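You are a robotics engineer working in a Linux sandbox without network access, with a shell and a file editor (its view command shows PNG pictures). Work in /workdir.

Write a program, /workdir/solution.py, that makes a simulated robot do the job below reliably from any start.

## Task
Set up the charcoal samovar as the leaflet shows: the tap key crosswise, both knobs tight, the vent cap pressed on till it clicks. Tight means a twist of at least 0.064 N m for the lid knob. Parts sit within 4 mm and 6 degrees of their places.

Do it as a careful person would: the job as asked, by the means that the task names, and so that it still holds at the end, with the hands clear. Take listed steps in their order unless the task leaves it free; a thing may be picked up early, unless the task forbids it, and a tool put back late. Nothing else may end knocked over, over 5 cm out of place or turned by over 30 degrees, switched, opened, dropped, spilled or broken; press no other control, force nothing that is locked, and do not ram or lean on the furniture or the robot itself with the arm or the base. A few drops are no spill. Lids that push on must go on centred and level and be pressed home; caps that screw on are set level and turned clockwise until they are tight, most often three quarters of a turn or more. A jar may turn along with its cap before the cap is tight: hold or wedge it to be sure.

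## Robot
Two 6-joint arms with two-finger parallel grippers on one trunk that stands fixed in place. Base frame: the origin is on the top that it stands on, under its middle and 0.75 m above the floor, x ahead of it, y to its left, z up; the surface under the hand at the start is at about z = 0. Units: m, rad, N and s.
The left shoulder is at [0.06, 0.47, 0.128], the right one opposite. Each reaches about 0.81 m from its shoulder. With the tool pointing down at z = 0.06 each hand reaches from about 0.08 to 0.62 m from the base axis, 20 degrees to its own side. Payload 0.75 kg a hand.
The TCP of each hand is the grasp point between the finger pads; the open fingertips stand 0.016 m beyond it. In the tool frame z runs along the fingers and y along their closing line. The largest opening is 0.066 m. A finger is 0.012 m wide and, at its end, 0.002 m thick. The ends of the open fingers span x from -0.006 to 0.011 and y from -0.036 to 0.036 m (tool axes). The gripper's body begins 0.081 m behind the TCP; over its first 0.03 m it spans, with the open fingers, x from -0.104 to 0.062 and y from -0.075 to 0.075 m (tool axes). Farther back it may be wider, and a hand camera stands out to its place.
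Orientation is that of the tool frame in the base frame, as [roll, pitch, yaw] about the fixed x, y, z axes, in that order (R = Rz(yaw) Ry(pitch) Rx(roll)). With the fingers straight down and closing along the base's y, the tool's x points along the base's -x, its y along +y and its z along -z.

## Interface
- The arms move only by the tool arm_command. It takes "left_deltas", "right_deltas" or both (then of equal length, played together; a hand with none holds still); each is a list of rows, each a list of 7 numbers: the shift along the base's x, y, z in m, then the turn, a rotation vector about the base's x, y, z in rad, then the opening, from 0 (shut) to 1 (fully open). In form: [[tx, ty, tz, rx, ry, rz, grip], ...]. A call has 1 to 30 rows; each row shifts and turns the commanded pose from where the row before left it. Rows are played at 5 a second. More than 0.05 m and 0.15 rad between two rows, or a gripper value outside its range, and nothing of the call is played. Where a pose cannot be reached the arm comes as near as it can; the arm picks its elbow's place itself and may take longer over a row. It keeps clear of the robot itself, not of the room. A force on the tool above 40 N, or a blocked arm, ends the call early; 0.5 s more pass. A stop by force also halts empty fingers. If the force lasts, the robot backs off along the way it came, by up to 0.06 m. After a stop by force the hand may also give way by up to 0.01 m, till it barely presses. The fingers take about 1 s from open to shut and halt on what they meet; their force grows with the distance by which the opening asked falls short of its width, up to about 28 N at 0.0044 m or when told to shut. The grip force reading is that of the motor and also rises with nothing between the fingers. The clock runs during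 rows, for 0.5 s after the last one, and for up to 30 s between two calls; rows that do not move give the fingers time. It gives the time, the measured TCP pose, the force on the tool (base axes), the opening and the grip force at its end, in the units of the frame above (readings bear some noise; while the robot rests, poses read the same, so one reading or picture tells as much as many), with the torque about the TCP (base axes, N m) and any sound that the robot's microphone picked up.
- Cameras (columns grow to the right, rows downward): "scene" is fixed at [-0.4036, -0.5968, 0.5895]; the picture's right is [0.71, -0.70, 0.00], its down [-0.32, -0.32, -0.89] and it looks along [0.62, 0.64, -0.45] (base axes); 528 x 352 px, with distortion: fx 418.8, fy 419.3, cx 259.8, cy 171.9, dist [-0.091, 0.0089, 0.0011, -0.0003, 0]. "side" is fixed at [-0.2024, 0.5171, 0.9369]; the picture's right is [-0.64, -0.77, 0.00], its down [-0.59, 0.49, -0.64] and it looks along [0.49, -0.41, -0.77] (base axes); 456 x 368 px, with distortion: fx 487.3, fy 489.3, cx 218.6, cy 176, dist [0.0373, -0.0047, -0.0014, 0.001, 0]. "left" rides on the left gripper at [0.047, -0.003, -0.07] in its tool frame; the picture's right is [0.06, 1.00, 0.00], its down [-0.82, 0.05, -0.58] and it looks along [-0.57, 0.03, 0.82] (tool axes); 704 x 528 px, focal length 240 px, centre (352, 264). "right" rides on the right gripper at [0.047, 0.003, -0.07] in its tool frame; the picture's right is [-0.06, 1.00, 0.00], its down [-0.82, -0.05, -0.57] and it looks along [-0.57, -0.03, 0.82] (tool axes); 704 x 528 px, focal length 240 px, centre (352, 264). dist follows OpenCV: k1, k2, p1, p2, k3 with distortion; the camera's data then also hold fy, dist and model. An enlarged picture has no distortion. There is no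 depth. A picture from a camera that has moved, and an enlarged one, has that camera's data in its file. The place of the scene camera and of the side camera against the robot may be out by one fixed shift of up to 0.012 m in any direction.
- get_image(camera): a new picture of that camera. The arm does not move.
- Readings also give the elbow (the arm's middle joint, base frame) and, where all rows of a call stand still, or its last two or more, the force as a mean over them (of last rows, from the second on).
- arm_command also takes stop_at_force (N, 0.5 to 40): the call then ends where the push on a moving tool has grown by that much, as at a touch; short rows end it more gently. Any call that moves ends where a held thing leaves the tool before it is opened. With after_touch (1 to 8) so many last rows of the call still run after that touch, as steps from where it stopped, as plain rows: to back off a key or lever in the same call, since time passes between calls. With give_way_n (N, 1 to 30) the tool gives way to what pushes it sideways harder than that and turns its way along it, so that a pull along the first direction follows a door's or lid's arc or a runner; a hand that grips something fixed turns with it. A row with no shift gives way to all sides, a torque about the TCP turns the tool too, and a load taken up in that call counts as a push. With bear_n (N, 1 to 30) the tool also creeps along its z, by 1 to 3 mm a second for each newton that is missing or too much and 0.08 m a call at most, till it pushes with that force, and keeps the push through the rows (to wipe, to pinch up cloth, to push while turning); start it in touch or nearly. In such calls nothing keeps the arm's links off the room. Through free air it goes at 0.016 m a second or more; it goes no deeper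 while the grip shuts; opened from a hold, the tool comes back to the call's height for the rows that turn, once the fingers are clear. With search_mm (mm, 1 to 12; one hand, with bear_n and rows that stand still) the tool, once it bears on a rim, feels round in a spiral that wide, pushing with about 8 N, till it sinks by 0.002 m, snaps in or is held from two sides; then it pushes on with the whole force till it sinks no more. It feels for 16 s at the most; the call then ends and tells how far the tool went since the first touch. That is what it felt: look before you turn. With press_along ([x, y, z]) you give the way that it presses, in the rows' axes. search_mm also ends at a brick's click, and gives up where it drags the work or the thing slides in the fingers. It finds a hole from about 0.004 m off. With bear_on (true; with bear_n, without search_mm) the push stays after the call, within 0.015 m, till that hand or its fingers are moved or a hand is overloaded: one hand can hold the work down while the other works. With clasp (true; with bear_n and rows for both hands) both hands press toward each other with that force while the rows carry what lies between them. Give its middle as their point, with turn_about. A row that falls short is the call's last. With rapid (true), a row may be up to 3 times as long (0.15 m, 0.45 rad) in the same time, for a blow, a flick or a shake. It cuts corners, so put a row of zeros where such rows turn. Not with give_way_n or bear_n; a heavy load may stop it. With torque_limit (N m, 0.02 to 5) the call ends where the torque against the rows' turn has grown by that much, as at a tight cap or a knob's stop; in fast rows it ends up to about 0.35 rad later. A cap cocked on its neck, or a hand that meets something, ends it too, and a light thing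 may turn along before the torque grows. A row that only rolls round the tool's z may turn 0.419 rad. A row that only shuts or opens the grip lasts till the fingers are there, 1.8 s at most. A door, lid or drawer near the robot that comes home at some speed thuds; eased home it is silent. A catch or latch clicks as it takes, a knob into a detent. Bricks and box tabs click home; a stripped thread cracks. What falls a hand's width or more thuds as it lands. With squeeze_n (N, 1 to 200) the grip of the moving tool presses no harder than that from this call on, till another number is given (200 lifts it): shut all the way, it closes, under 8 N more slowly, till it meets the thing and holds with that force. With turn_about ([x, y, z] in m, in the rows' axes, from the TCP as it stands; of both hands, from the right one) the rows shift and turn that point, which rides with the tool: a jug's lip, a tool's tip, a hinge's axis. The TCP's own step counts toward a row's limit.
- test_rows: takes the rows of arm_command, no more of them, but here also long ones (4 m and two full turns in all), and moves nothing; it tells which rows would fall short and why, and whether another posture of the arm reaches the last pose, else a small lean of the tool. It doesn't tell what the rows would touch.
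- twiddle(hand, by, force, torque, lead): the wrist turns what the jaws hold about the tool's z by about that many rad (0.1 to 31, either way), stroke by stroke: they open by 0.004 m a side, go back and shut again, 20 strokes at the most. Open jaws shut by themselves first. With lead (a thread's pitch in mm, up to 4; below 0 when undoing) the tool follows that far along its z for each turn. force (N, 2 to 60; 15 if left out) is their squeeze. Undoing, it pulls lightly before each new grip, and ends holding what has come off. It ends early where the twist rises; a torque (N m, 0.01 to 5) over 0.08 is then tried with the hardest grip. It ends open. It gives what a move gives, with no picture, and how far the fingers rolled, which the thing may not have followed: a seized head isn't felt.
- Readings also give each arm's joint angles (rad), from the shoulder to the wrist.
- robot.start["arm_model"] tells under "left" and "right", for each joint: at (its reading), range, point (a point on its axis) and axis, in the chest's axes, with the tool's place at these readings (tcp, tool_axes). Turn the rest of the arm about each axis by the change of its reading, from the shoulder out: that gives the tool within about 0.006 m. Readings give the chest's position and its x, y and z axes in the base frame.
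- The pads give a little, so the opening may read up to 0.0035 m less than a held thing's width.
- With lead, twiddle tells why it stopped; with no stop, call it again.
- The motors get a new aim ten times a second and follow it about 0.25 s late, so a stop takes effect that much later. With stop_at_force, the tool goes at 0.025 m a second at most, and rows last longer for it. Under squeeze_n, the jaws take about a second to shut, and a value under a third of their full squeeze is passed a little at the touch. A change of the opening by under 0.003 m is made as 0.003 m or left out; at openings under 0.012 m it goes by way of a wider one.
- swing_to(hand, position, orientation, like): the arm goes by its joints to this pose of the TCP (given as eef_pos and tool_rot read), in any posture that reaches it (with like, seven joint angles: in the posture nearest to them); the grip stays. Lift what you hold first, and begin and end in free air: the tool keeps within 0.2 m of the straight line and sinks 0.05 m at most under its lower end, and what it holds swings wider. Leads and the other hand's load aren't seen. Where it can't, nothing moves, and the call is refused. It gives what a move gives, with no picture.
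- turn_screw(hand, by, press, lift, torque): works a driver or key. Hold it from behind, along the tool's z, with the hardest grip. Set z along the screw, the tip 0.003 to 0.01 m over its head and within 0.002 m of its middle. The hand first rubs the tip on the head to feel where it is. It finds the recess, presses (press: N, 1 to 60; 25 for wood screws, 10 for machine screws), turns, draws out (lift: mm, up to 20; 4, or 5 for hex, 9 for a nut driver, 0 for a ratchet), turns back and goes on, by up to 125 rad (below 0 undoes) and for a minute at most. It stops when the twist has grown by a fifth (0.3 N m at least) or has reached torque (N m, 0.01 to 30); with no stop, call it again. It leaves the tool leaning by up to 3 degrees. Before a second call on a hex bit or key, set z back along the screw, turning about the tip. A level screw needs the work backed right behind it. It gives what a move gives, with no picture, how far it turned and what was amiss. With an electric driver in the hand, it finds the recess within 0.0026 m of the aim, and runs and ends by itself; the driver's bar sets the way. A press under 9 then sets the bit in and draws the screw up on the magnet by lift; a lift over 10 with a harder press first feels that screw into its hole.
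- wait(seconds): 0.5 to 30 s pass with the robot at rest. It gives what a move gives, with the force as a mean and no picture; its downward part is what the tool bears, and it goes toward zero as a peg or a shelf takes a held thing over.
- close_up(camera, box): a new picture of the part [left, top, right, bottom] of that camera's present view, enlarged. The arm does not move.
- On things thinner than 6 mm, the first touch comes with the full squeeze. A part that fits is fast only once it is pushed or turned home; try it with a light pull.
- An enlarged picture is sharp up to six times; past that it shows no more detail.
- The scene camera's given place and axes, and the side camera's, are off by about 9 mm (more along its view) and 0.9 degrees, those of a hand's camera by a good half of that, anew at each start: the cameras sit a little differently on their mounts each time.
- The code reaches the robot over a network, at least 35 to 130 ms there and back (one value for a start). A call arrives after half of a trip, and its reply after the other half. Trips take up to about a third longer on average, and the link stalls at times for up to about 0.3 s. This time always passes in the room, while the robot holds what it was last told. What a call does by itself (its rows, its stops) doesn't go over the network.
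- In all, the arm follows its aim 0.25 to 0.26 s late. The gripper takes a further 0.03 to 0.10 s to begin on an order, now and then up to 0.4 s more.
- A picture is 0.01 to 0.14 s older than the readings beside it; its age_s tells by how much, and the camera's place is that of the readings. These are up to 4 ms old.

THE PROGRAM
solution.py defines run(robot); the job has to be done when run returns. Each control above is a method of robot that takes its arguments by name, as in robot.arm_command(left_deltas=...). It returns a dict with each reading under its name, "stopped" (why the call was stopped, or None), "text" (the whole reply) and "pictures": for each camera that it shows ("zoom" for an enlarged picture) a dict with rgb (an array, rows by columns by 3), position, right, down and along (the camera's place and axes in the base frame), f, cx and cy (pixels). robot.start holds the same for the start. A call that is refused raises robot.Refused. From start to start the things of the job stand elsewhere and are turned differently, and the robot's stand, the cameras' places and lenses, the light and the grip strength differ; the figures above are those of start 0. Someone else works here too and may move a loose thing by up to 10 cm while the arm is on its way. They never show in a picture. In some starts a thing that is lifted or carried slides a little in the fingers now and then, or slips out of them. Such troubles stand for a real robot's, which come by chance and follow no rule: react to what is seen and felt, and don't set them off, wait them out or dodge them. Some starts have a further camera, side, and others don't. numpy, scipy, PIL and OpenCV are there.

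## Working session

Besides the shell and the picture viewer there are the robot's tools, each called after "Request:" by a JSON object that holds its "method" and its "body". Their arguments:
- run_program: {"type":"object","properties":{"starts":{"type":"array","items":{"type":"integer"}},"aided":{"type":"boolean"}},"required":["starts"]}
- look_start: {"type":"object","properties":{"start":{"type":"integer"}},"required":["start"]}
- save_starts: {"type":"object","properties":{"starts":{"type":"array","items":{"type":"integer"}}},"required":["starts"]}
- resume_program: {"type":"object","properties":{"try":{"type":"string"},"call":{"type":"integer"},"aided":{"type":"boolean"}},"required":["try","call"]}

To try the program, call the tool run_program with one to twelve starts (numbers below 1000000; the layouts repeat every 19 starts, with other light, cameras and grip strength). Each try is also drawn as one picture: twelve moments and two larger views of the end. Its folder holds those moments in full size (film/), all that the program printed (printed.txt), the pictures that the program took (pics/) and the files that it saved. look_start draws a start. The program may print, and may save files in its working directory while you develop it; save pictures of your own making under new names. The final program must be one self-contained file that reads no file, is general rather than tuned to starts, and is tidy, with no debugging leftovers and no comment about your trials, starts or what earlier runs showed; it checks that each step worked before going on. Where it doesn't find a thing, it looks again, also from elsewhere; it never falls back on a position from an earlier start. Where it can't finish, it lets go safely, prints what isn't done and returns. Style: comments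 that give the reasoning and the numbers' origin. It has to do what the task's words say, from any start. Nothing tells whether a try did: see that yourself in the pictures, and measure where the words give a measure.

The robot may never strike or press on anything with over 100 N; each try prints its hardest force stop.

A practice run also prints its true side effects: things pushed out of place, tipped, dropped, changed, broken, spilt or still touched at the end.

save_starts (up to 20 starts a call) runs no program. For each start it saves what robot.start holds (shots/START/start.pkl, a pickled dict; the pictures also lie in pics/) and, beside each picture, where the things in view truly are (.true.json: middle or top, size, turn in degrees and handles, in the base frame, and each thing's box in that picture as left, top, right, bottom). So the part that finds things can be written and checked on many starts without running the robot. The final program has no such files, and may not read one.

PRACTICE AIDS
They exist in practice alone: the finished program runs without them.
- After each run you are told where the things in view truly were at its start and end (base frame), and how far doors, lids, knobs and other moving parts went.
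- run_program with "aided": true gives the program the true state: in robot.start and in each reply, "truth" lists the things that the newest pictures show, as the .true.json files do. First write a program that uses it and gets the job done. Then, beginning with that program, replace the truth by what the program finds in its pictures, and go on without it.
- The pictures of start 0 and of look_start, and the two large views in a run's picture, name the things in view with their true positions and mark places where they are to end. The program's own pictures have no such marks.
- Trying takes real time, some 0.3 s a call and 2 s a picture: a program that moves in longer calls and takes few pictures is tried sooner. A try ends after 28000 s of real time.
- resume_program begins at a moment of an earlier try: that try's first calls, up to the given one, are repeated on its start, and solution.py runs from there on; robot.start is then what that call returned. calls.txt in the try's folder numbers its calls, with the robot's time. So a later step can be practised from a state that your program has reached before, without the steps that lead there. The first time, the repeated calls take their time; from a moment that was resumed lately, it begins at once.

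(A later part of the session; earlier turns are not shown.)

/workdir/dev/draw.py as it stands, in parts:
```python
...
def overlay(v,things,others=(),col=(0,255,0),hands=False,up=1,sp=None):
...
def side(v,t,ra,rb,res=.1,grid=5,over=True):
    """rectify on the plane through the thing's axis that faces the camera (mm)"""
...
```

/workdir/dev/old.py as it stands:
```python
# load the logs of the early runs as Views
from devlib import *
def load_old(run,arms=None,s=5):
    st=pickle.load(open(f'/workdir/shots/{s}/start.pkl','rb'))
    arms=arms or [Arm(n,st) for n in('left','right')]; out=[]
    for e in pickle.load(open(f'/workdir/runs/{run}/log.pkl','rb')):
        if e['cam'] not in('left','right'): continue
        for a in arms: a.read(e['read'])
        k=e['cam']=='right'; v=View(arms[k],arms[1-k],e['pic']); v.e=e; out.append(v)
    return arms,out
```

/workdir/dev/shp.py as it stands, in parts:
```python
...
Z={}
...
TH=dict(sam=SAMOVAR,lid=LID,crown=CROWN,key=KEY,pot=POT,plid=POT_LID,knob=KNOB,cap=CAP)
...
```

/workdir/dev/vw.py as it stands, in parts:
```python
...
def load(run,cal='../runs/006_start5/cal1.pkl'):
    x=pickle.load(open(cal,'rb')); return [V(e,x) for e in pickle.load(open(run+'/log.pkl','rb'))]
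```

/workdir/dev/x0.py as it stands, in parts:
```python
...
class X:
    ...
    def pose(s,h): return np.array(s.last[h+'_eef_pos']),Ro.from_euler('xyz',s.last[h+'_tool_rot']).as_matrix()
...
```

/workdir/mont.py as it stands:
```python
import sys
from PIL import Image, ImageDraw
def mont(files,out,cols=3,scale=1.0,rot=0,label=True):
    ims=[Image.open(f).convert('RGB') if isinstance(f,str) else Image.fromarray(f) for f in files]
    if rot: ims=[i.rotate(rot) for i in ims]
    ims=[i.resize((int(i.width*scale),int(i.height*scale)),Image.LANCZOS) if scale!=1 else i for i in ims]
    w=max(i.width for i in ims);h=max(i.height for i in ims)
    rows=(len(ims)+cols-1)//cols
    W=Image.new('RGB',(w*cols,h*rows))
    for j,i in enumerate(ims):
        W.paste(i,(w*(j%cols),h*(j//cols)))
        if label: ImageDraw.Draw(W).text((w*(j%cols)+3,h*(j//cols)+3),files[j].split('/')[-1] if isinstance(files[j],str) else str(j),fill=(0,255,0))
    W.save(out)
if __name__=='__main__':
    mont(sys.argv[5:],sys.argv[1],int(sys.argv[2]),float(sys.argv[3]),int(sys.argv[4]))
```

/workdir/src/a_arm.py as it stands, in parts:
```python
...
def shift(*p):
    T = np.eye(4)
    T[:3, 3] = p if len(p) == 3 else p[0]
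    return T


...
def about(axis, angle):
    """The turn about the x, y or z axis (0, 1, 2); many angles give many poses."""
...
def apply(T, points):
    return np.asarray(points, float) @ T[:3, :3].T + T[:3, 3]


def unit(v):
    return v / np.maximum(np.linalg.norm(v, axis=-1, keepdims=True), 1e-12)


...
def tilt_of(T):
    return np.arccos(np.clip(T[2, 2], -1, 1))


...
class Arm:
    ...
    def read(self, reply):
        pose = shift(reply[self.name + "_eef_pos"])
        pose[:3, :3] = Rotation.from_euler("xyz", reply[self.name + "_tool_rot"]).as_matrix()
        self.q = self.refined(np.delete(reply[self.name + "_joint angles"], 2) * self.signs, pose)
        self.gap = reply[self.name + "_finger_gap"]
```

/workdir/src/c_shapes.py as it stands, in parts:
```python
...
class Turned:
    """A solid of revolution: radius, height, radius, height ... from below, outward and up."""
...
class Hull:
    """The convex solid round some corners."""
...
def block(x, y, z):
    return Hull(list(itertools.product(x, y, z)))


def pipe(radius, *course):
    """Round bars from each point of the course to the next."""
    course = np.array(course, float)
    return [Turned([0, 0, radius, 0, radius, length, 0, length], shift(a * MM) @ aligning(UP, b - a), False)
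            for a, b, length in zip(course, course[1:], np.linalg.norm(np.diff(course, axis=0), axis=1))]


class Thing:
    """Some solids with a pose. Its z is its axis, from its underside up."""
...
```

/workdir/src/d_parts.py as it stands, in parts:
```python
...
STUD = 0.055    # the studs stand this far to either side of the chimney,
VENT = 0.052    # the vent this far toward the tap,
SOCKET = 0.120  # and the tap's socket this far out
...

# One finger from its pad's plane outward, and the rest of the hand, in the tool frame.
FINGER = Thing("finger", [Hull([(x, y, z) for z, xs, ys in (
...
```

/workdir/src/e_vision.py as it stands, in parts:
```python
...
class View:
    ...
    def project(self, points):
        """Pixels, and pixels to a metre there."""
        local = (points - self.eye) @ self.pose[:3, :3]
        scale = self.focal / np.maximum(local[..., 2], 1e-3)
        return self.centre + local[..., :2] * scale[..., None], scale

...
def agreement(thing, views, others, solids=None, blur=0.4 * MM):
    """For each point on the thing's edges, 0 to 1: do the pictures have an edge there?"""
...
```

View /workdir/v/a.png

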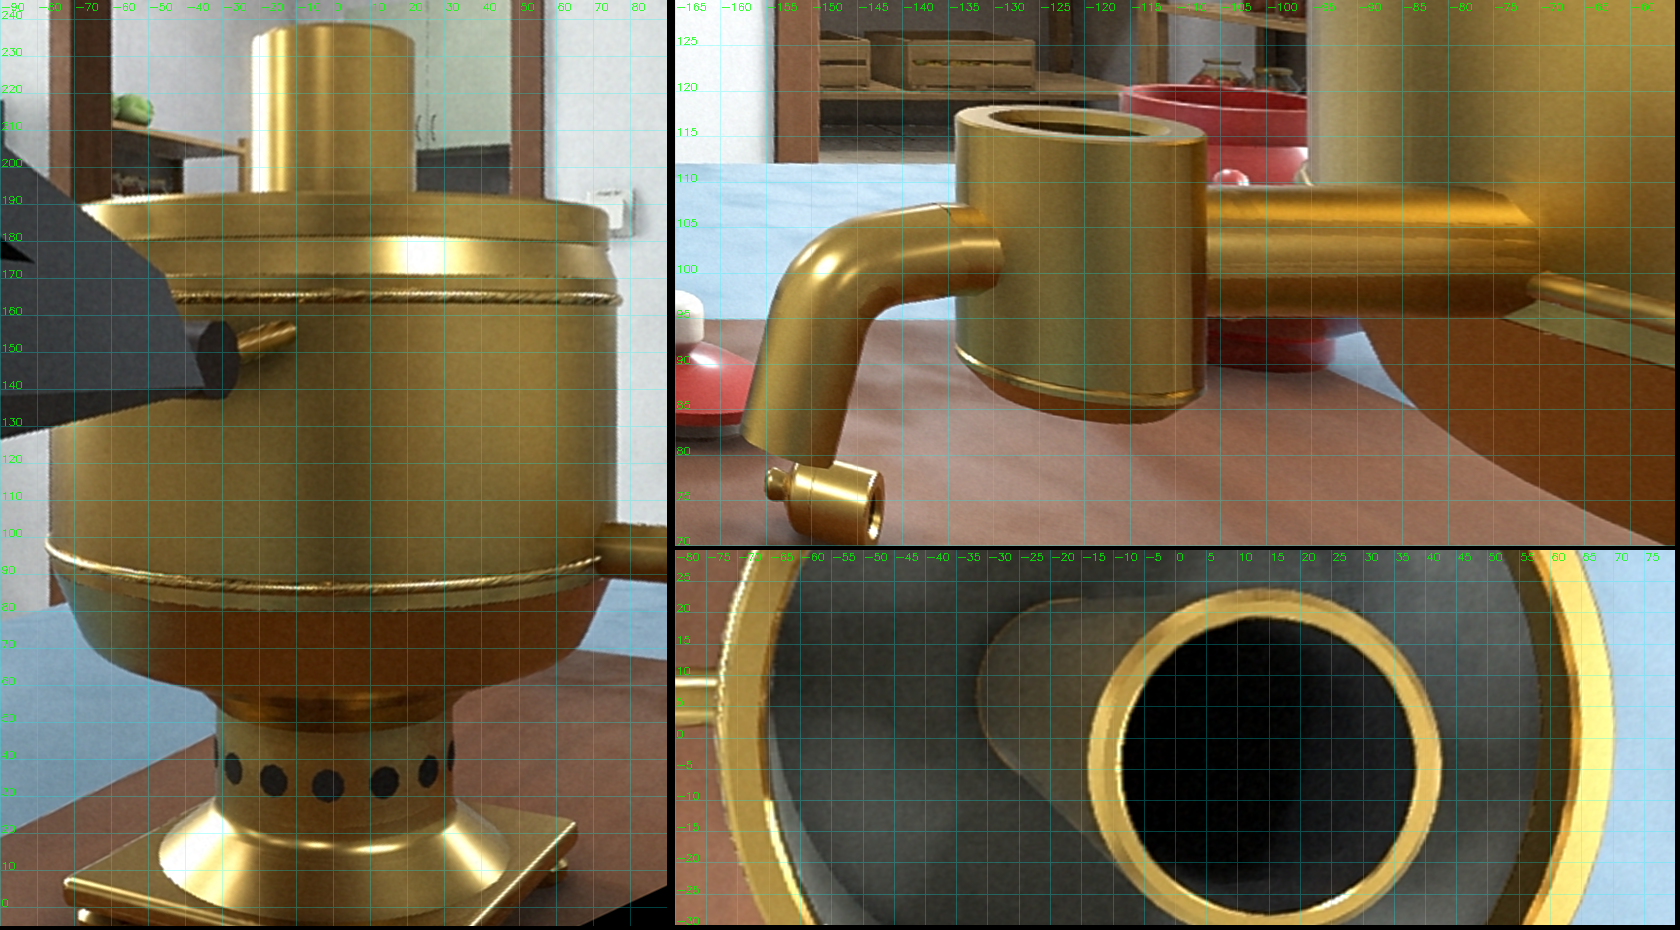

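```bash
cd /workdir; cat > /tmp/a.py <<'E'
import sys; sys.path.insert(0,'/workdir/dev')
from shp import *
off=np.array([.0082,.0017,-.0005])
PO['key']=fit(KEY.at(shift(np.array([.23,.1,.01])+off)),Z['key'],[STAND.at(shift(np.array([.23,.1,.008])+off))],reaches=(2,1,1)).pose
for n,th,c in(('knob',KNOB,(.199,-.188,.02)),('cap',CAP,(.28,-.18,.016))):
    best=[]
    for y in range(0,360,30):
        t=fit(th.at(shift(c+off)@about(2,y*DEG)@about(1,91*DEG)@shift(-th.centre)),Z[n]); best.append((agreement(t,Z[n],[]).mean(),y,t.pose))
    best.sort(key=lambda b:-b[0]); print(n,[(round(b[0],2),b[1]) for b in best]); PO[n]=best[0][2]; print(th.at(PO[n]).middle-c,tilt_of(PO[n])/DEG)
pickle.dump(PO,open('/workdir/dev/PO.pkl','wb'))
T={n:TH[n].at(PO[n]) for n in PO}
for n in T: print(n,[np.round(90-np.arccos(unit(apply(inv(T[n].pose),v.eye)-T[n].centre)[2])/DEG) for v in Z[n]])
def best(n): return sorted(Z[n],key=lambda v:abs(unit(apply(inv(T[n].pose),v.eye)-T[n].centre)[2]))
ims=[side(best('lid')[0],T['lid'],(-80,80),(-20,45),.1,5)]
ims+=[side(best('crown')[0],T['crown'],(-36,36),(-15,55),.12,5),side(best('knob')[0],T['knob'],(-16,16),(-4,36),.07,2),side(best('cap')[0],T['cap'],(-12,12),(-4,26),.05,2)]
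ims+=[side(best('pot')[0],T['pot'],(-80,80),(-10,85),.18,5),side(best('plid')[0],T['plid'],(-32,32),(-10,38),.09,5)]
W=np.zeros((1790,1620,3),np.uint8)
for im,(y,x) in zip(ims,[(0,0),(655,0),(655,610),(655,1080),(1258,0),(1256,900)]): W[y:y+im.shape[0],x:x+im.shape[1]]=im
cv2.imwrite('/workdir/v/a.png',W[...,::-1])
E
python3 /tmp/a.py
```

```text
knob [(np.float64(0.68), 240), (np.float64(0.67), 270), (np.float64(0.38), 60), (np.float64(0.36), 90), (np.float64(0.35), 300), (np.float64(0.34), 210), (np.float64(0.33), 120), (np.float64(0.32), 30), (np.float64(0.29), 0), (np.float64(0.28), 330), (np.float64(0.27), 150), (np.float64(0.26), 180)]
[ 0.01  0.   -0.  ] 92.25553672094114
cap [(np.float64(0.6), 240), (np.float64(0.6), 210), (np.float64(0.42), 30), (np.float64(0.39), 270), (np.float64(0.39), 180), (np.float64(0.39), 0), (np.float64(0.37), 60), (np.float64(0.37), 300), (np.float64(0.35), 150), (np.float64(0.34), 330), (np.float64(0.31), 90), (np.float64(0.3), 120)]
[ 0.01  0.   -0.  ] 91.72151238350929
sam [np.float64(6.0), np.float64(56.0), np.float64(78.0), np.float64(5.0), np.float64(32.0)]
lid [np.float64(19.0), np.float64(49.0), np.float64(81.0)]
crown [np.float64(21.0), np.float64(43.0), np.float64(78.0)]
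key [np.float64(16.0), np.float64(42.0), np.float64(83.0), np.float64(37.0)]
pot [np.float64(16.0), np.float64(44.0), np.float64(81.0), np.float64(26.0)]
plid [np.float64(18.0), np.float64(48.0), np.float64(79.0)]
knob [np.float64(3.0), np.float64(56.0), np.float64(13.0)]
cap [np.float64(2.0), np.float64(63.0), np.float64(-33.0)]
```

View /workdir/v/a.png

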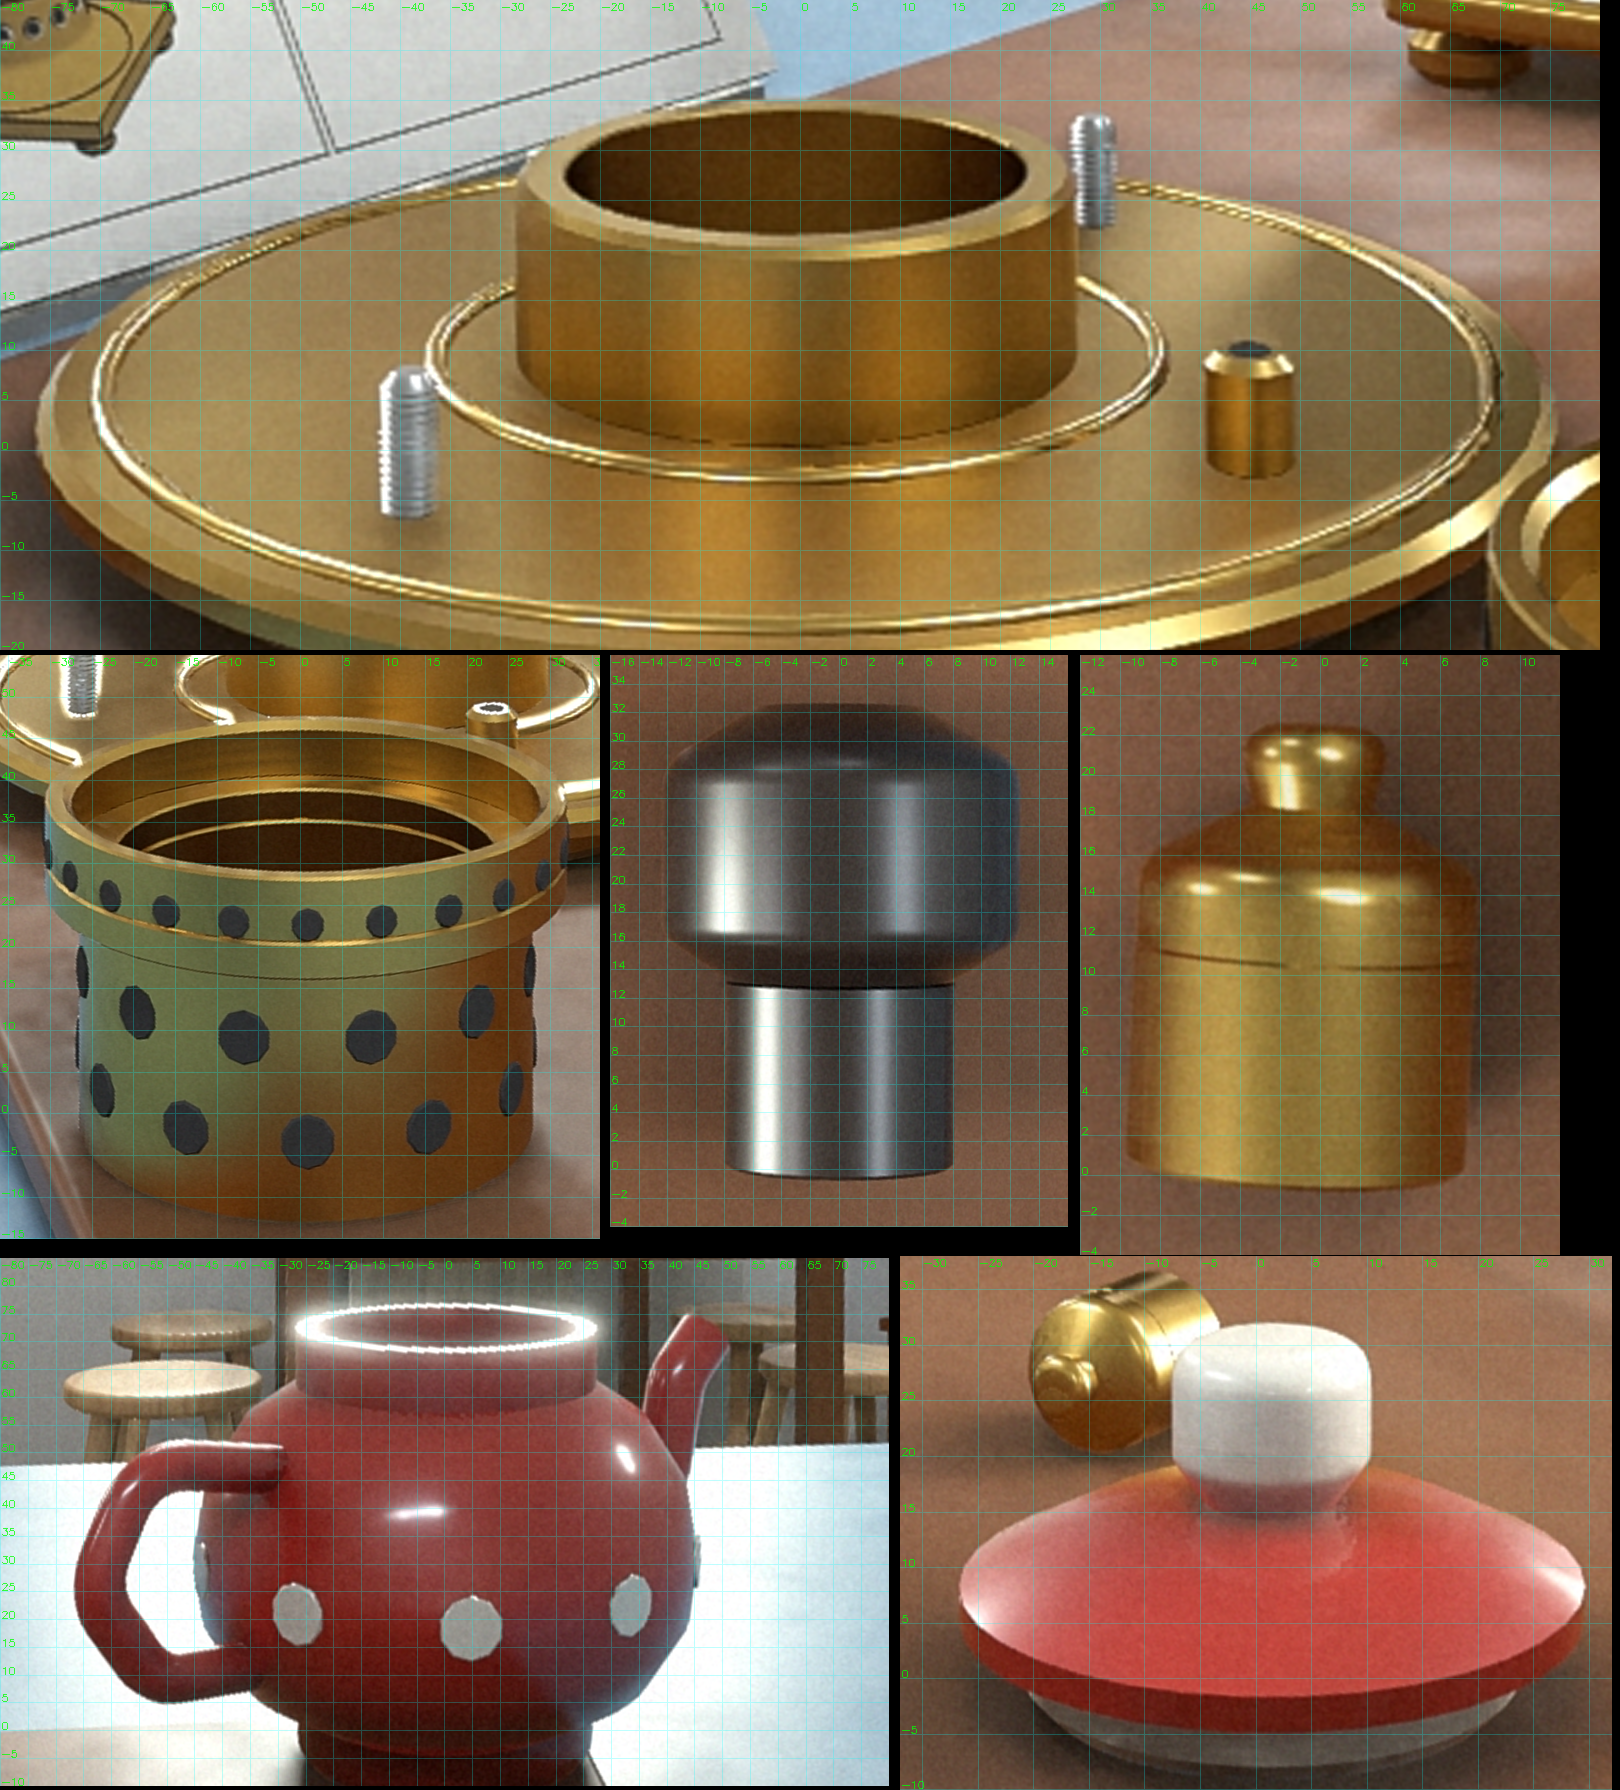

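```bash
cd /workdir; cat > dev/refine.py <<'E'
import sys; sys.path.insert(0,'/workdir/dev')
from shp import *
off=np.array([.0082,.0017,-.0005])
O=dict(
sam=[0,12, 46,12, 31,28, 31,52, 34,58, 52,63, 66,73, 72,84, 75,92, 75,93.5, 76.5,95, 75,96.5, 75,162.5, 76.5,164, 75,165.5, 75,169, 71,178, 72,179, 72,188, 65.3,188, 65.3,179, 71,168, 71,100, 50,70, 21.5,70, 21.5,233, 20.5,234, 18,234, 18,100, 0,100],
lid=[22.5,0, 64.5,0, 64.5,4, 74,4, 74,6, 72,7.2, 69,7.4, 68,8.3, 67,7.5, 37,10, 36,11, 35,10.2, 28,10.5, 28,28, 27,29, 22.5,29],
crown=[22.5,0, 27.5,0, 27.5,27, 31,30, 31,38.3, 30.3,39, 28,39, 28,33, 24,30, 22.5,26],
knob=[3.2,0, 8,0, 8,13, 12.5,16.5, 12.5,27.5, 6.5,32, 0,32, 0,14, 3.2,14],
cap=[5.3,0, 8.5,0, 8.5,15, 3,18, 3.5,21, 2.5,22, 0,22, 0,12, 4.6,12,4.6,.7],
pot=[0,0, 26,0, 26,6, 35,11, 41,19, 45,33, 43,45, 37,56, 26.5,64, 26.5,75, 22.5,75, 22.5,62, 40,40, 30,10, 0,6],
plid=[0,0, 22,0, 22,6, 28,6, 28,9.5, 17,14, 6.5,16.5, 9,21, 9,29, 6,31, 0,31],
key=[0,0, 7,0, 7,23, 11,23, 11,27, 0,27])
PO['sam']=shift(np.array([.359,-.025,.008])+off)
def go(n,k=0,o=None,at=np.eye(4),views=None):
    th=TH[n]; o=np.array(o or O[n],float); o0=o.copy(); views=views or Z[n]
    others=[STAND.at(shift(np.array([.23,.1,.008])+off))] if n=='key' else []
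    def make(o):
        s=list(th.solids); s[k]=Turned(o,at); return Thing(n,s,PO[n])
    for sweep in range(3):
        t=fit(make(o),views,others,reaches=(2,1,1),doubt=(.002,.3*DEG)); PO[n]=t.pose
        ps=[fit(t,[v],others,reaches=(2,1,1),doubt=(.0004,.1*DEG),solids=[t.solids[k]]).pose for v in views]
        def score(o):
            t=make(o); return sum((agreement(t.at(p),[v],others,[t.solids[k]],blur=(.5,.35,.25)[sweep]*MM)-.3).sum() for p,v in zip(ps,views))-2.5*((o-o0)**2).sum()
        s=score(o)
        moves=[[i] for i in range(len(o)) if o0[i]!=0]+[[i,i+2] for i in range(len(o)-2) if o0[i]==o0[i+2]!=0]
        tied={i for m in moves if len(m)==2 for i in m}
        for m in moves:
            if len(m)==1 and m[0] in tied: continue
            for d in (.6,-.6,.25,-.25):
                o2=o.copy(); o2[m]+=d; s2=score(o2)
                if s2>s: o,s=o2,s2
    TH[n]=make(o)
    print(n,'dpos',[np.round((p[:3,3]-t.pose[:3,3])*1e3,1).tolist() for p in ps],'agree',np.mean(np.concatenate([agreement(make(o).at(p),[v],others) for p,v in zip(ps,views)])).round(2),'tilt',round(tilt_of(t.pose)/DEG,1))
    print('   ',', '.join('%g'%round(x,1) for x in o),flush=True)
    return [overlay(v,[make(o).at(p)],others) for p,v in zip(ps,views)]
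ims={}
for n in sys.argv[1:]:
    ims[n]=go(n,views=Z[n][:3] if n=='sam' else None)
    if n=='sam': ims['tap']=go(n,1,[0,85, 9,85, 12.5,88.5, 12.5,117, 9,117, 7.5,115.5, 7.5,92, 0,92],shift(-SOCKET,0,0),Z['tap'])
pickle.dump(ims,open('/tmp/ims_%s.pkl'%sys.argv[1],'wb'))
E
(OMP_NUM_THREADS=1 python3 dev/refine.py sam cap > /tmp/o1 2>&1 &  OMP_NUM_THREADS=1 python3 dev/refine.py lid crown knob pot plid key > /tmp/o2 2>&1; wait); cat /tmp/o1 /tmp/o2
python3 - <<'E'
import pickle,sys; sys.path.insert(0,'/workdir')
from mont import mont
I={**pickle.load(open('/tmp/ims_sam.pkl','rb')),**pickle.load(open('/tmp/ims_lid.pkl','rb'))}
mont([I['sam'][1],I['tap'][1],I['lid'][1],I['crown'][1],I['pot'][0],I['pot'][1],I['pot'][2],I['key'][3],I['key'][2]],'/workdir/v/a.png',3,.85)
E
```

```text
sam dpos [[0.1, -0.0, -0.0], [0.2, -0.0, -0.0], [-0.6, 0.1, -0.1]] agree 0.56 tilt 0.3
    0, 12, 46.6, 12, 31.4, 28.2, 31.4, 52.2, 34.2, 58, 51.9, 63.6, 65.8, 73.4, 72.2, 83.4, 75, 91.8, 75, 93.2, 75.6, 96.7, 74.8, 96.5, 74.8, 162.5, 76.2, 164, 75, 165.5, 75, 169.6, 70.8, 177, 71.4, 177.8, 71.4, 186.9, 66.4, 186.9, 66.4, 179.6, 70.8, 167.6, 70.8, 100, 50.5, 70, 21.8, 70, 21.8, 233.2, 20.5, 234.4, 18, 234.4, 18, 100, 0, 100
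sam dpos [[-0.1, -0.0, 0.0], [0.1, 0.0, 0.0]] agree 0.62 tilt 0.4
    0, 85, 8.8, 85, 11.6, 89, 11.6, 117, 8.5, 117, 7.2, 115.5, 7.2, 92, 0, 92
cap dpos [[-0.1, -0.4, 0.0], [0.1, -0.2, -0.0], [-0.1, 0.5, 0.4]] agree 0.71 tilt 91.7
    5.3, 0, 8.2, 0, 8.2, 14.4, 3.4, 18, 3.5, 21, 2.8, 21.8, 0, 21.8, 0, 12, 4.4, 12, 4.4, 0.7
lid dpos [[0.6, 0.6, 0.1], [-0.1, 0.1, 0.1], [-0.1, -0.0, -0.1]] agree 0.68 tilt 1.1
    22, 0, 64.2, 0, 64.2, 4.6, 73.6, 4.6, 73.6, 6.8, 72.2, 8.3, 69.2, 7.2, 67.8, 8.6, 67.2, 7.5, 36.8, 10, 36.2, 11, 35.2, 10.2, 27.4, 9.9, 27.4, 27.8, 27, 28.2, 22.5, 28.2
crown dpos [[-0.4, -0.6, -0.2], [-0.2, 0.1, 0.2], [0.0, -0.0, 0.3]] agree 0.79 tilt 1.0
    22.8, 0, 27.2, 0, 27.2, 26.8, 31, 28.6, 31, 38.3, 30.8, 38.5, 27.8, 38.5, 27.8, 32.3, 22.6, 31.1, 22.5, 26
knob dpos [[-0.1, -0.2, -0.1], [0.0, -0.1, -0.0], [0.1, 0.4, 0.0]] agree 0.77 tilt 92.2
    3.2, 0, 7.8, 0, 7.8, 13, 12.2, 16.8, 12.2, 27.2, 5.6, 32.2, 0, 32.2, 0, 14, 3.2, 14
pot dpos [[0.0, -0.1, 0.1], [0.3, -0.3, 0.1], [-0.1, 0.1, 0.1], [-0.1, -0.1, -0.9]] agree 0.6 tilt 0.2
    0, 0, 25.6, 0, 25.6, 6.4, 35, 11.5, 41.5, 19.1, 44.8, 32.8, 43, 45.6, 37.4, 56.5, 26.5, 64.5, 26.5, 74.8, 22.8, 74.8, 22.8, 63.4, 40, 40.2, 31, 10, 0, 6
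plid dpos [[1.3, -0.4, 0.0], [-0.1, -0.0, 0.0], [0.0, 0.1, 0.0]] agree 0.89 tilt 0.6
    0, 0, 21.6, 0, 21.6, 6.4, 28, 6.4, 28, 9.2, 18.1, 14.4, 5.9, 16.2, 9, 20.4, 9, 28.5, 5.4, 30.8, 0, 30.8
key dpos [[-0.1, -0.2, 0.1], [0.1, 0.0, -0.0], [-0.1, 0.4, -0.0], [0.2, -0.3, 0.4]] agree 0.78 tilt 0.4
    0, 0, 7, 0, 7, 23.2, 11, 23.2, 11, 26.8, 0, 26.8
```

View /workdir/v/a.png

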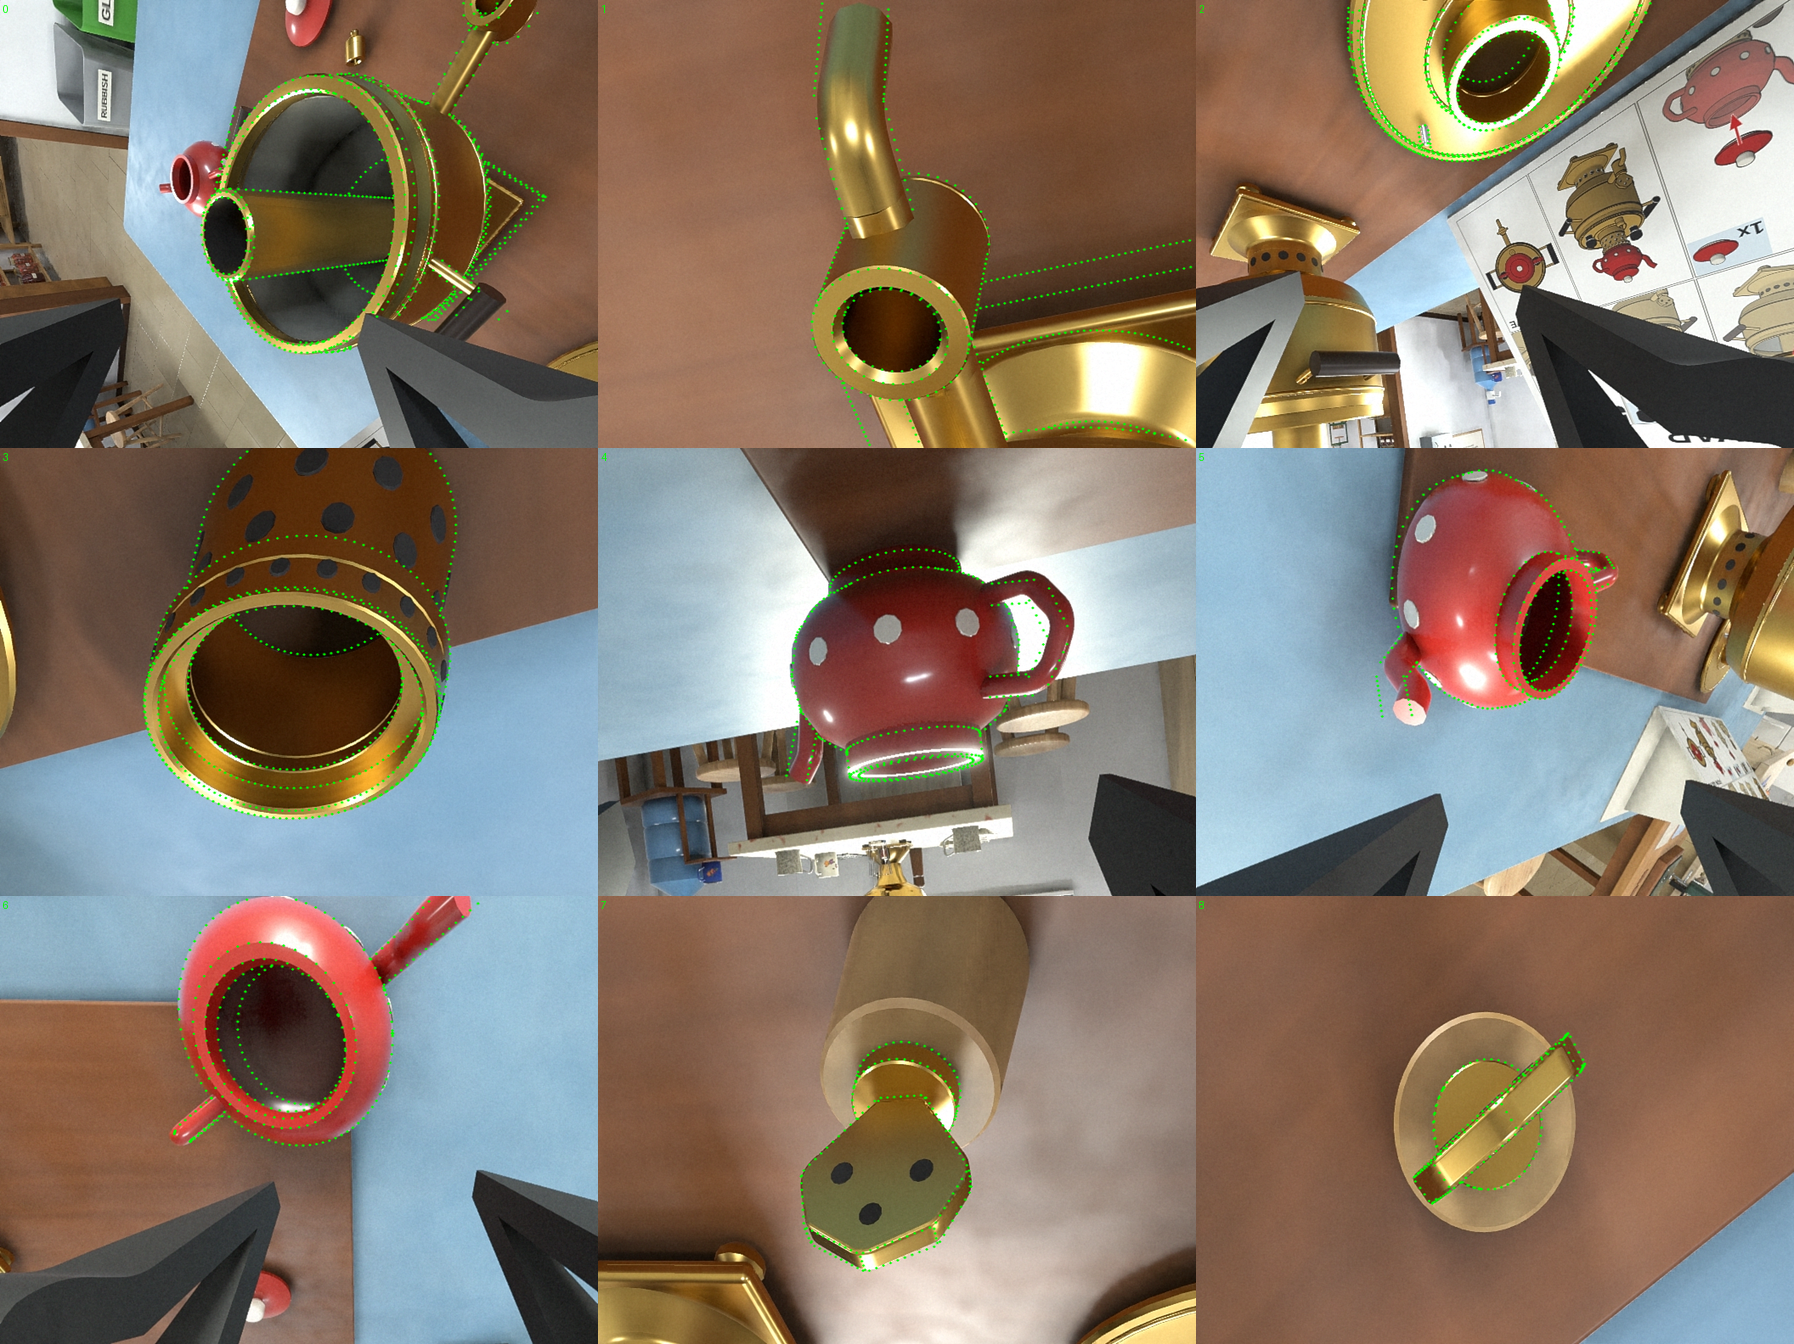

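```bash
cd /workdir; python3 - <<'E'
s=open('src/d_parts.py').read()
a=s.index('BOARD = '); b=s.index('# One finger')
s=s[:a]+'''BOARD = Thing("board", [block((-150, 150), (-310, 310), (-8, 0)),
                        Turned([7.5, 0, 19, 0, 19, 24.5, 18, 25.5, 7.5, 25.5], shift(-0.095, 0.125, 0))])
SAMOVAR = Thing("samovar", [
    Turned([0, 12, 46.5, 12, 31.4, 28, 31.4, 52, 34, 58, 52, 63.5, 66, 73.5, 72, 83.5, 75, 92, 75, 93.5,
            76.3, 95, 75, 96.5, 75, 162.5, 76.3, 164, 75, 165.5, 75, 169.5, 70.8, 177, 71.5, 178, 71.5, 187,
            66.3, 187, 66.3, 179.5, 71, 168, 71, 100, 50, 70, 21.7, 70, 21.7, 233, 20.5, 234, 18, 234,
            18, 100, 0, 100]),
    Turned([0, 85, 9, 85, 11.8, 89, 11.8, 117, 8.6, 117, 7.3, 115.5, 7.3, 92, 0, 92], shift(-SOCKET, 0, 0)),
    block((-50, 50), (-50, 50), (7, 12)),
    *pipe(7, (-73, 0, 103), (-109, 0, 103)), *pipe(5, (-131, 0, 103), (-148, 0, 98), (-153, 0, 80)),
    *[bar for side in (-1, 1) for bar in pipe(7, (-28, 105 * side, 152), (28, 105 * side, 152))],
    *[bar for side in (-1, 1) for x in (-25, 25) for bar in pipe(3, (x, 70 * side, 152), (x, 98 * side, 152))]])
KEY = Thing("tap key", [
    Turned([0, 0, 7, 0, 7, 23, 11, 23, 11, 27, 0, 27]),
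    Hull([(x, side * y, z) for x in (-2.75, 2.75) for side in (-1, 1)
          for y, z in ((5, 27), (18, 43), (14, 55), (0, 61))])])
LID = Thing("ring lid", [
    Turned([22.5, 0, 65, 0, 65, 4.5, 73.8, 4.5, 73.8, 6.8, 72.2, 8, 69, 7.8, 68, 8.7, 67, 7.8, 37, 10, 36, 11,
            35, 10.2, 27.6, 10.2, 27.6, 27.8, 26.8, 28.6, 22.5, 28.6]),
    *[Turned([0, 8, 2.8, 8, 2.8, 20.5, 1.6, 22, 0, 22], shift(0, y, 0)) for y in (STUD, -STUD)],
    Turned([0, 8, 4.1, 8, 4.1, 18.5, 2.6, 20, 0, 20], shift(-VENT, 0, 0))])
KNOB = Thing("knob", [Turned([3.2, 0, 7.9, 0, 7.9, 13, 12.3, 16.8, 12.3, 27.3, 5.8, 32, 0, 32, 0, 14, 3.2, 14])])
CAP = Thing("vent cap", [Turned([5.3, 0, 8.3, 0, 8.3, 14.5, 3.2, 18, 3.5, 21, 2.7, 22, 0, 22, 0, 12, 4.4, 12,
                                 4.4, 0.7])])
CROWN = Thing("crown", [Turned([22.7, 0, 27.3, 0, 27.3, 27, 31, 29, 31, 38.6, 27.8, 38.6, 27.8, 32.3, 22.7, 31])])
POT = Thing("teapot", [
    Turned([0, 0, 25.6, 0, 25.6, 6.4, 35, 11.5, 41.5, 19, 45, 33, 43, 45.5, 37.4, 56.5, 26.5, 64.5, 26.5, 75,
            22.8, 75, 22.8, 63.5, 40, 40, 31, 10, 0, 6]),
    *pipe(3.7, (0, -38, 55), (0, -58, 57), (0, -68, 42), (0, -65, 26), (0, -55, 18), (0, -40, 20)),
    *pipe(5.5, (0, 44, 30), (0, 62, 44), (0, 72, 65))])
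POT_LID = Thing("teapot lid", [
    Turned([0, 0, 21.8, 0, 21.8, 6.3, 28, 6.3, 28, 9.3, 18, 14.3, 6, 16.3, 9, 20.4, 9, 28.6, 5.5, 31, 0, 31])])

'''+s[b:]
open('src/d_parts.py','w').write(s)
E
cat > /tmp/a.py <<'E'
import sys; sys.path.insert(0,'/workdir/dev')
from shp import *
off=np.array([.0082,.0017,-.0005]); PO['sam']=shift(np.array([.359,-.025,.008])+off)
_,W=load_old('006_start5',arms)
def go(n,f,p0,views,solids=None):
    p=np.array(p0,float); t=fit(TH[n].at(PO[n]),Z[n],reaches=(2,1,1),doubt=(.002,.3*DEG))
    for blur in(1.5,1,.6,.4):
        def score(p):
            ss=f(p); return (agreement(Thing(n,[TH[n].solids[0]]+ss,t.pose),views,[],ss,blur*MM)-.35).sum()-.1*((p-p0)**2).sum()
        s=score(p)
        for i in range(len(p)):
            for d in np.array([1.5,-1.5,1.5,-1.5,.5,-.5])*blur:
                p2=p.copy(); p2[i]+=d; s2=score(p2)
                if s2>s: p,s=p2,s2
    print(n,np.round(p,1).tolist(),s,flush=True)
def course(p,ax): return pipe(max(p[0],1),*[np.array([a*(ax==0),a*(ax==1),z]) for a,z in p[1:].reshape(-1,2)])
if sys.argv[1]=='a':
    go('pot',lambda p:course(p,1),[3.7,-38,55,-58,57,-68,42,-65,26,-55,18,-40,20],Z['pot'])
    go('pot',lambda p:course(p,1),[5.5,44,30,62,44,72,65],Z['pot'])
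    go('lid',lambda p:[Turned([0,8,p[0],8,p[0],p[1]-1.4,p[0]-1.2,p[1],0,p[1]],shift(0,y*MM,0)) for y in(p[2],-p[2])],[2.8,22,55],Z['lid'])
    go('lid',lambda p:[Turned([0,8,p[0],8,p[0],p[1]-1.4,p[0]-1.4,p[1],0,p[1]],shift(-p[2]*MM,0,0))],[4.1,20,52],Z['lid'])
else:
    go('sam',lambda p:course(p,0),[5,-131,103,-148,98,-153,80],Z['sam'])
    go('sam',lambda p:[block((-p[0],p[0]),(-p[0],p[0]),(p[1],p[2]))],[50,7,12],Z['sam'])
    go('sam',lambda p:[b for s in(-1,1) for b in pipe(p[0],(-p[1],p[2]*s,p[3]),(p[1],p[2]*s,p[3]))],[7,28,104,152],Z['sam'][:3]+W[::8])
    H=[v for v in V9]
    mont([overlay(v,[],hands=True) for v in (H[0],H[1],H[3],H[4],H[2],H[8])],'/workdir/v/a.png',3,.85)
E
(OMP_NUM_THREADS=1 python3 /tmp/a.py a > /tmp/o1 2>&1 &  OMP_NUM_THREADS=1 python3 /tmp/a.py b > /tmp/o2 2>&1; wait); cat /tmp/o1 /tmp/o2
```

```text
pot [2.2, -37.0, 54.7, -58.0, 57.0, -71.7, 42.4, -64.0, 26.0, -55.2, 21.0, -40.8, 20.4] 22.496306622258732
pot [5.2, 45.1, 28.5, 59.4, 44.8, 70.2, 65.0] 15.592646813963798
lid [2.2, 21.4, 54.0] 23.426477895078804
lid [3.6, 20.8, 50.8] 16.91436758232843
sam [4.8, -128.2, 105.8, -147.2, 99.4, -153.0, 79.4] 21.312016106890002
sam [51.0, 10.2, 15.1] 65.66615524771086
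sam [4.7, 30.2, 104.0, 152.5] 51.16196014081348
```

View /workdir/v/a.png

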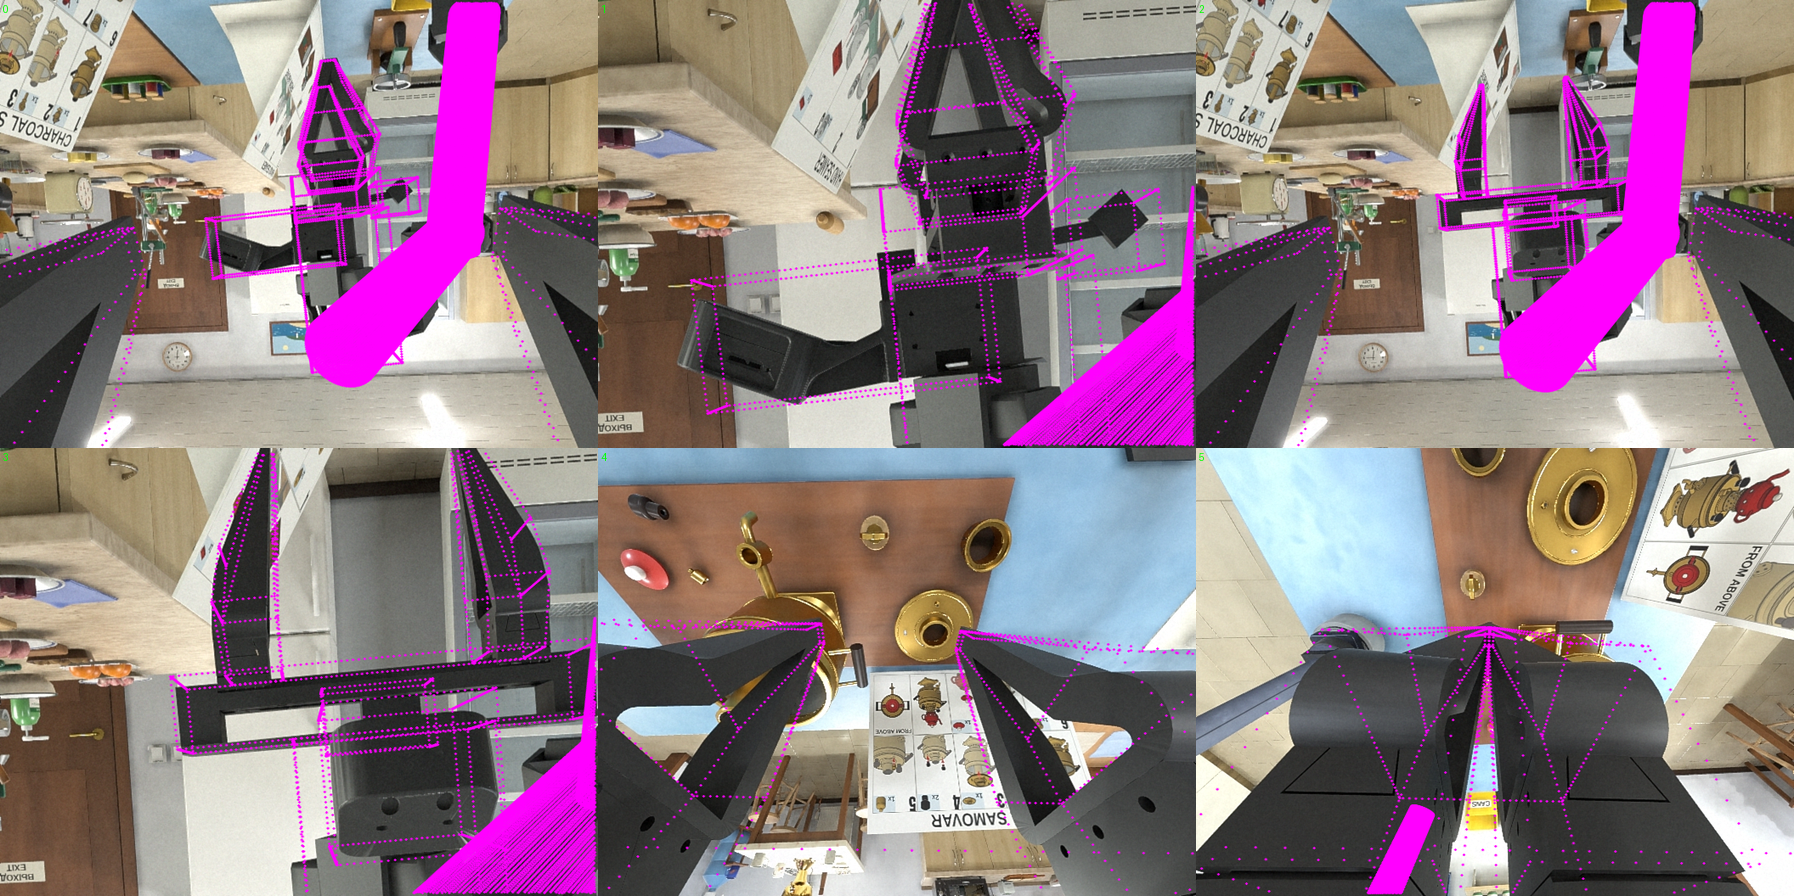

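```bash
cd /workdir; cat > /tmp/a.py <<'E'
import sys; sys.path.insert(0,'/workdir/dev')
from shp import *
ims=[]
_,W=load_old('006_start5',arms)
for a in arms:
    ws=[v for v in W if v.arm is a]; v=copy.copy(ws[0]); v.rgb=np.mean([w.rgb for w in ws],0).astype(np.uint8); v.rgb=np.clip(v.rgb*1.8,0,255).astype(np.uint8); v.arms=v.arms[:2]
    im=overlay(v,[],hands=True,up=3); tips=v.project(np.array([f.pose[:3,3] for f in v.arms]))[0]; print(tips,a.gap)
    ims.append(im[560:900,600:1560])
t=fit(LID.at(PO['lid']),Z['lid'],reaches=(2,1,1),doubt=(.002,1*DEG),solids=LID.solids[:1])
v=Z['lid'][2]; t=fit(t,[v],reaches=(2,1,1),doubt=(.0005,.1*DEG),solids=LID.solids[:1])
def top(c,z):
    u=np.arange(-8,8,.05); P=apply(t.pose,np.stack(np.broadcast_arrays(c[0]+u[None,:],c[1]-u[:,None],z),-1)*MM); im=cv2.remap(v.rgb,v.project(P)[0].astype(np.float32),None,cv2.INTER_CUBIC)
    for g in range(0,320,40): im[g,::3]=im[::3,g]=(0,255,0)
    return im
ims.append(np.hstack([top((0,55),22),top((0,-55),22),top((-52,0),20)]))
def sd(v,c):
    tt=fit(t,[v],reaches=(2,1,1),doubt=(.0005,.1*DEG),solids=LID.solids[:1]); return side(v,tt.at(tt.pose@shift(*np.array(c)*MM,0)),(-8,8),(6,24),.05,2)
ims.append(np.hstack([sd(Z['lid'][0],c) for c in((0,55),(0,-55),(-52,0))]))
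mont(ims,'/workdir/v/a.png',2,1)
E
python3 /tmp/a.py
```

```text
[[433.8  248.65]
 [251.23 239.86]] 0.0659
[[449.37 258.27]
 [272.57 266.65]] 0.0659
```

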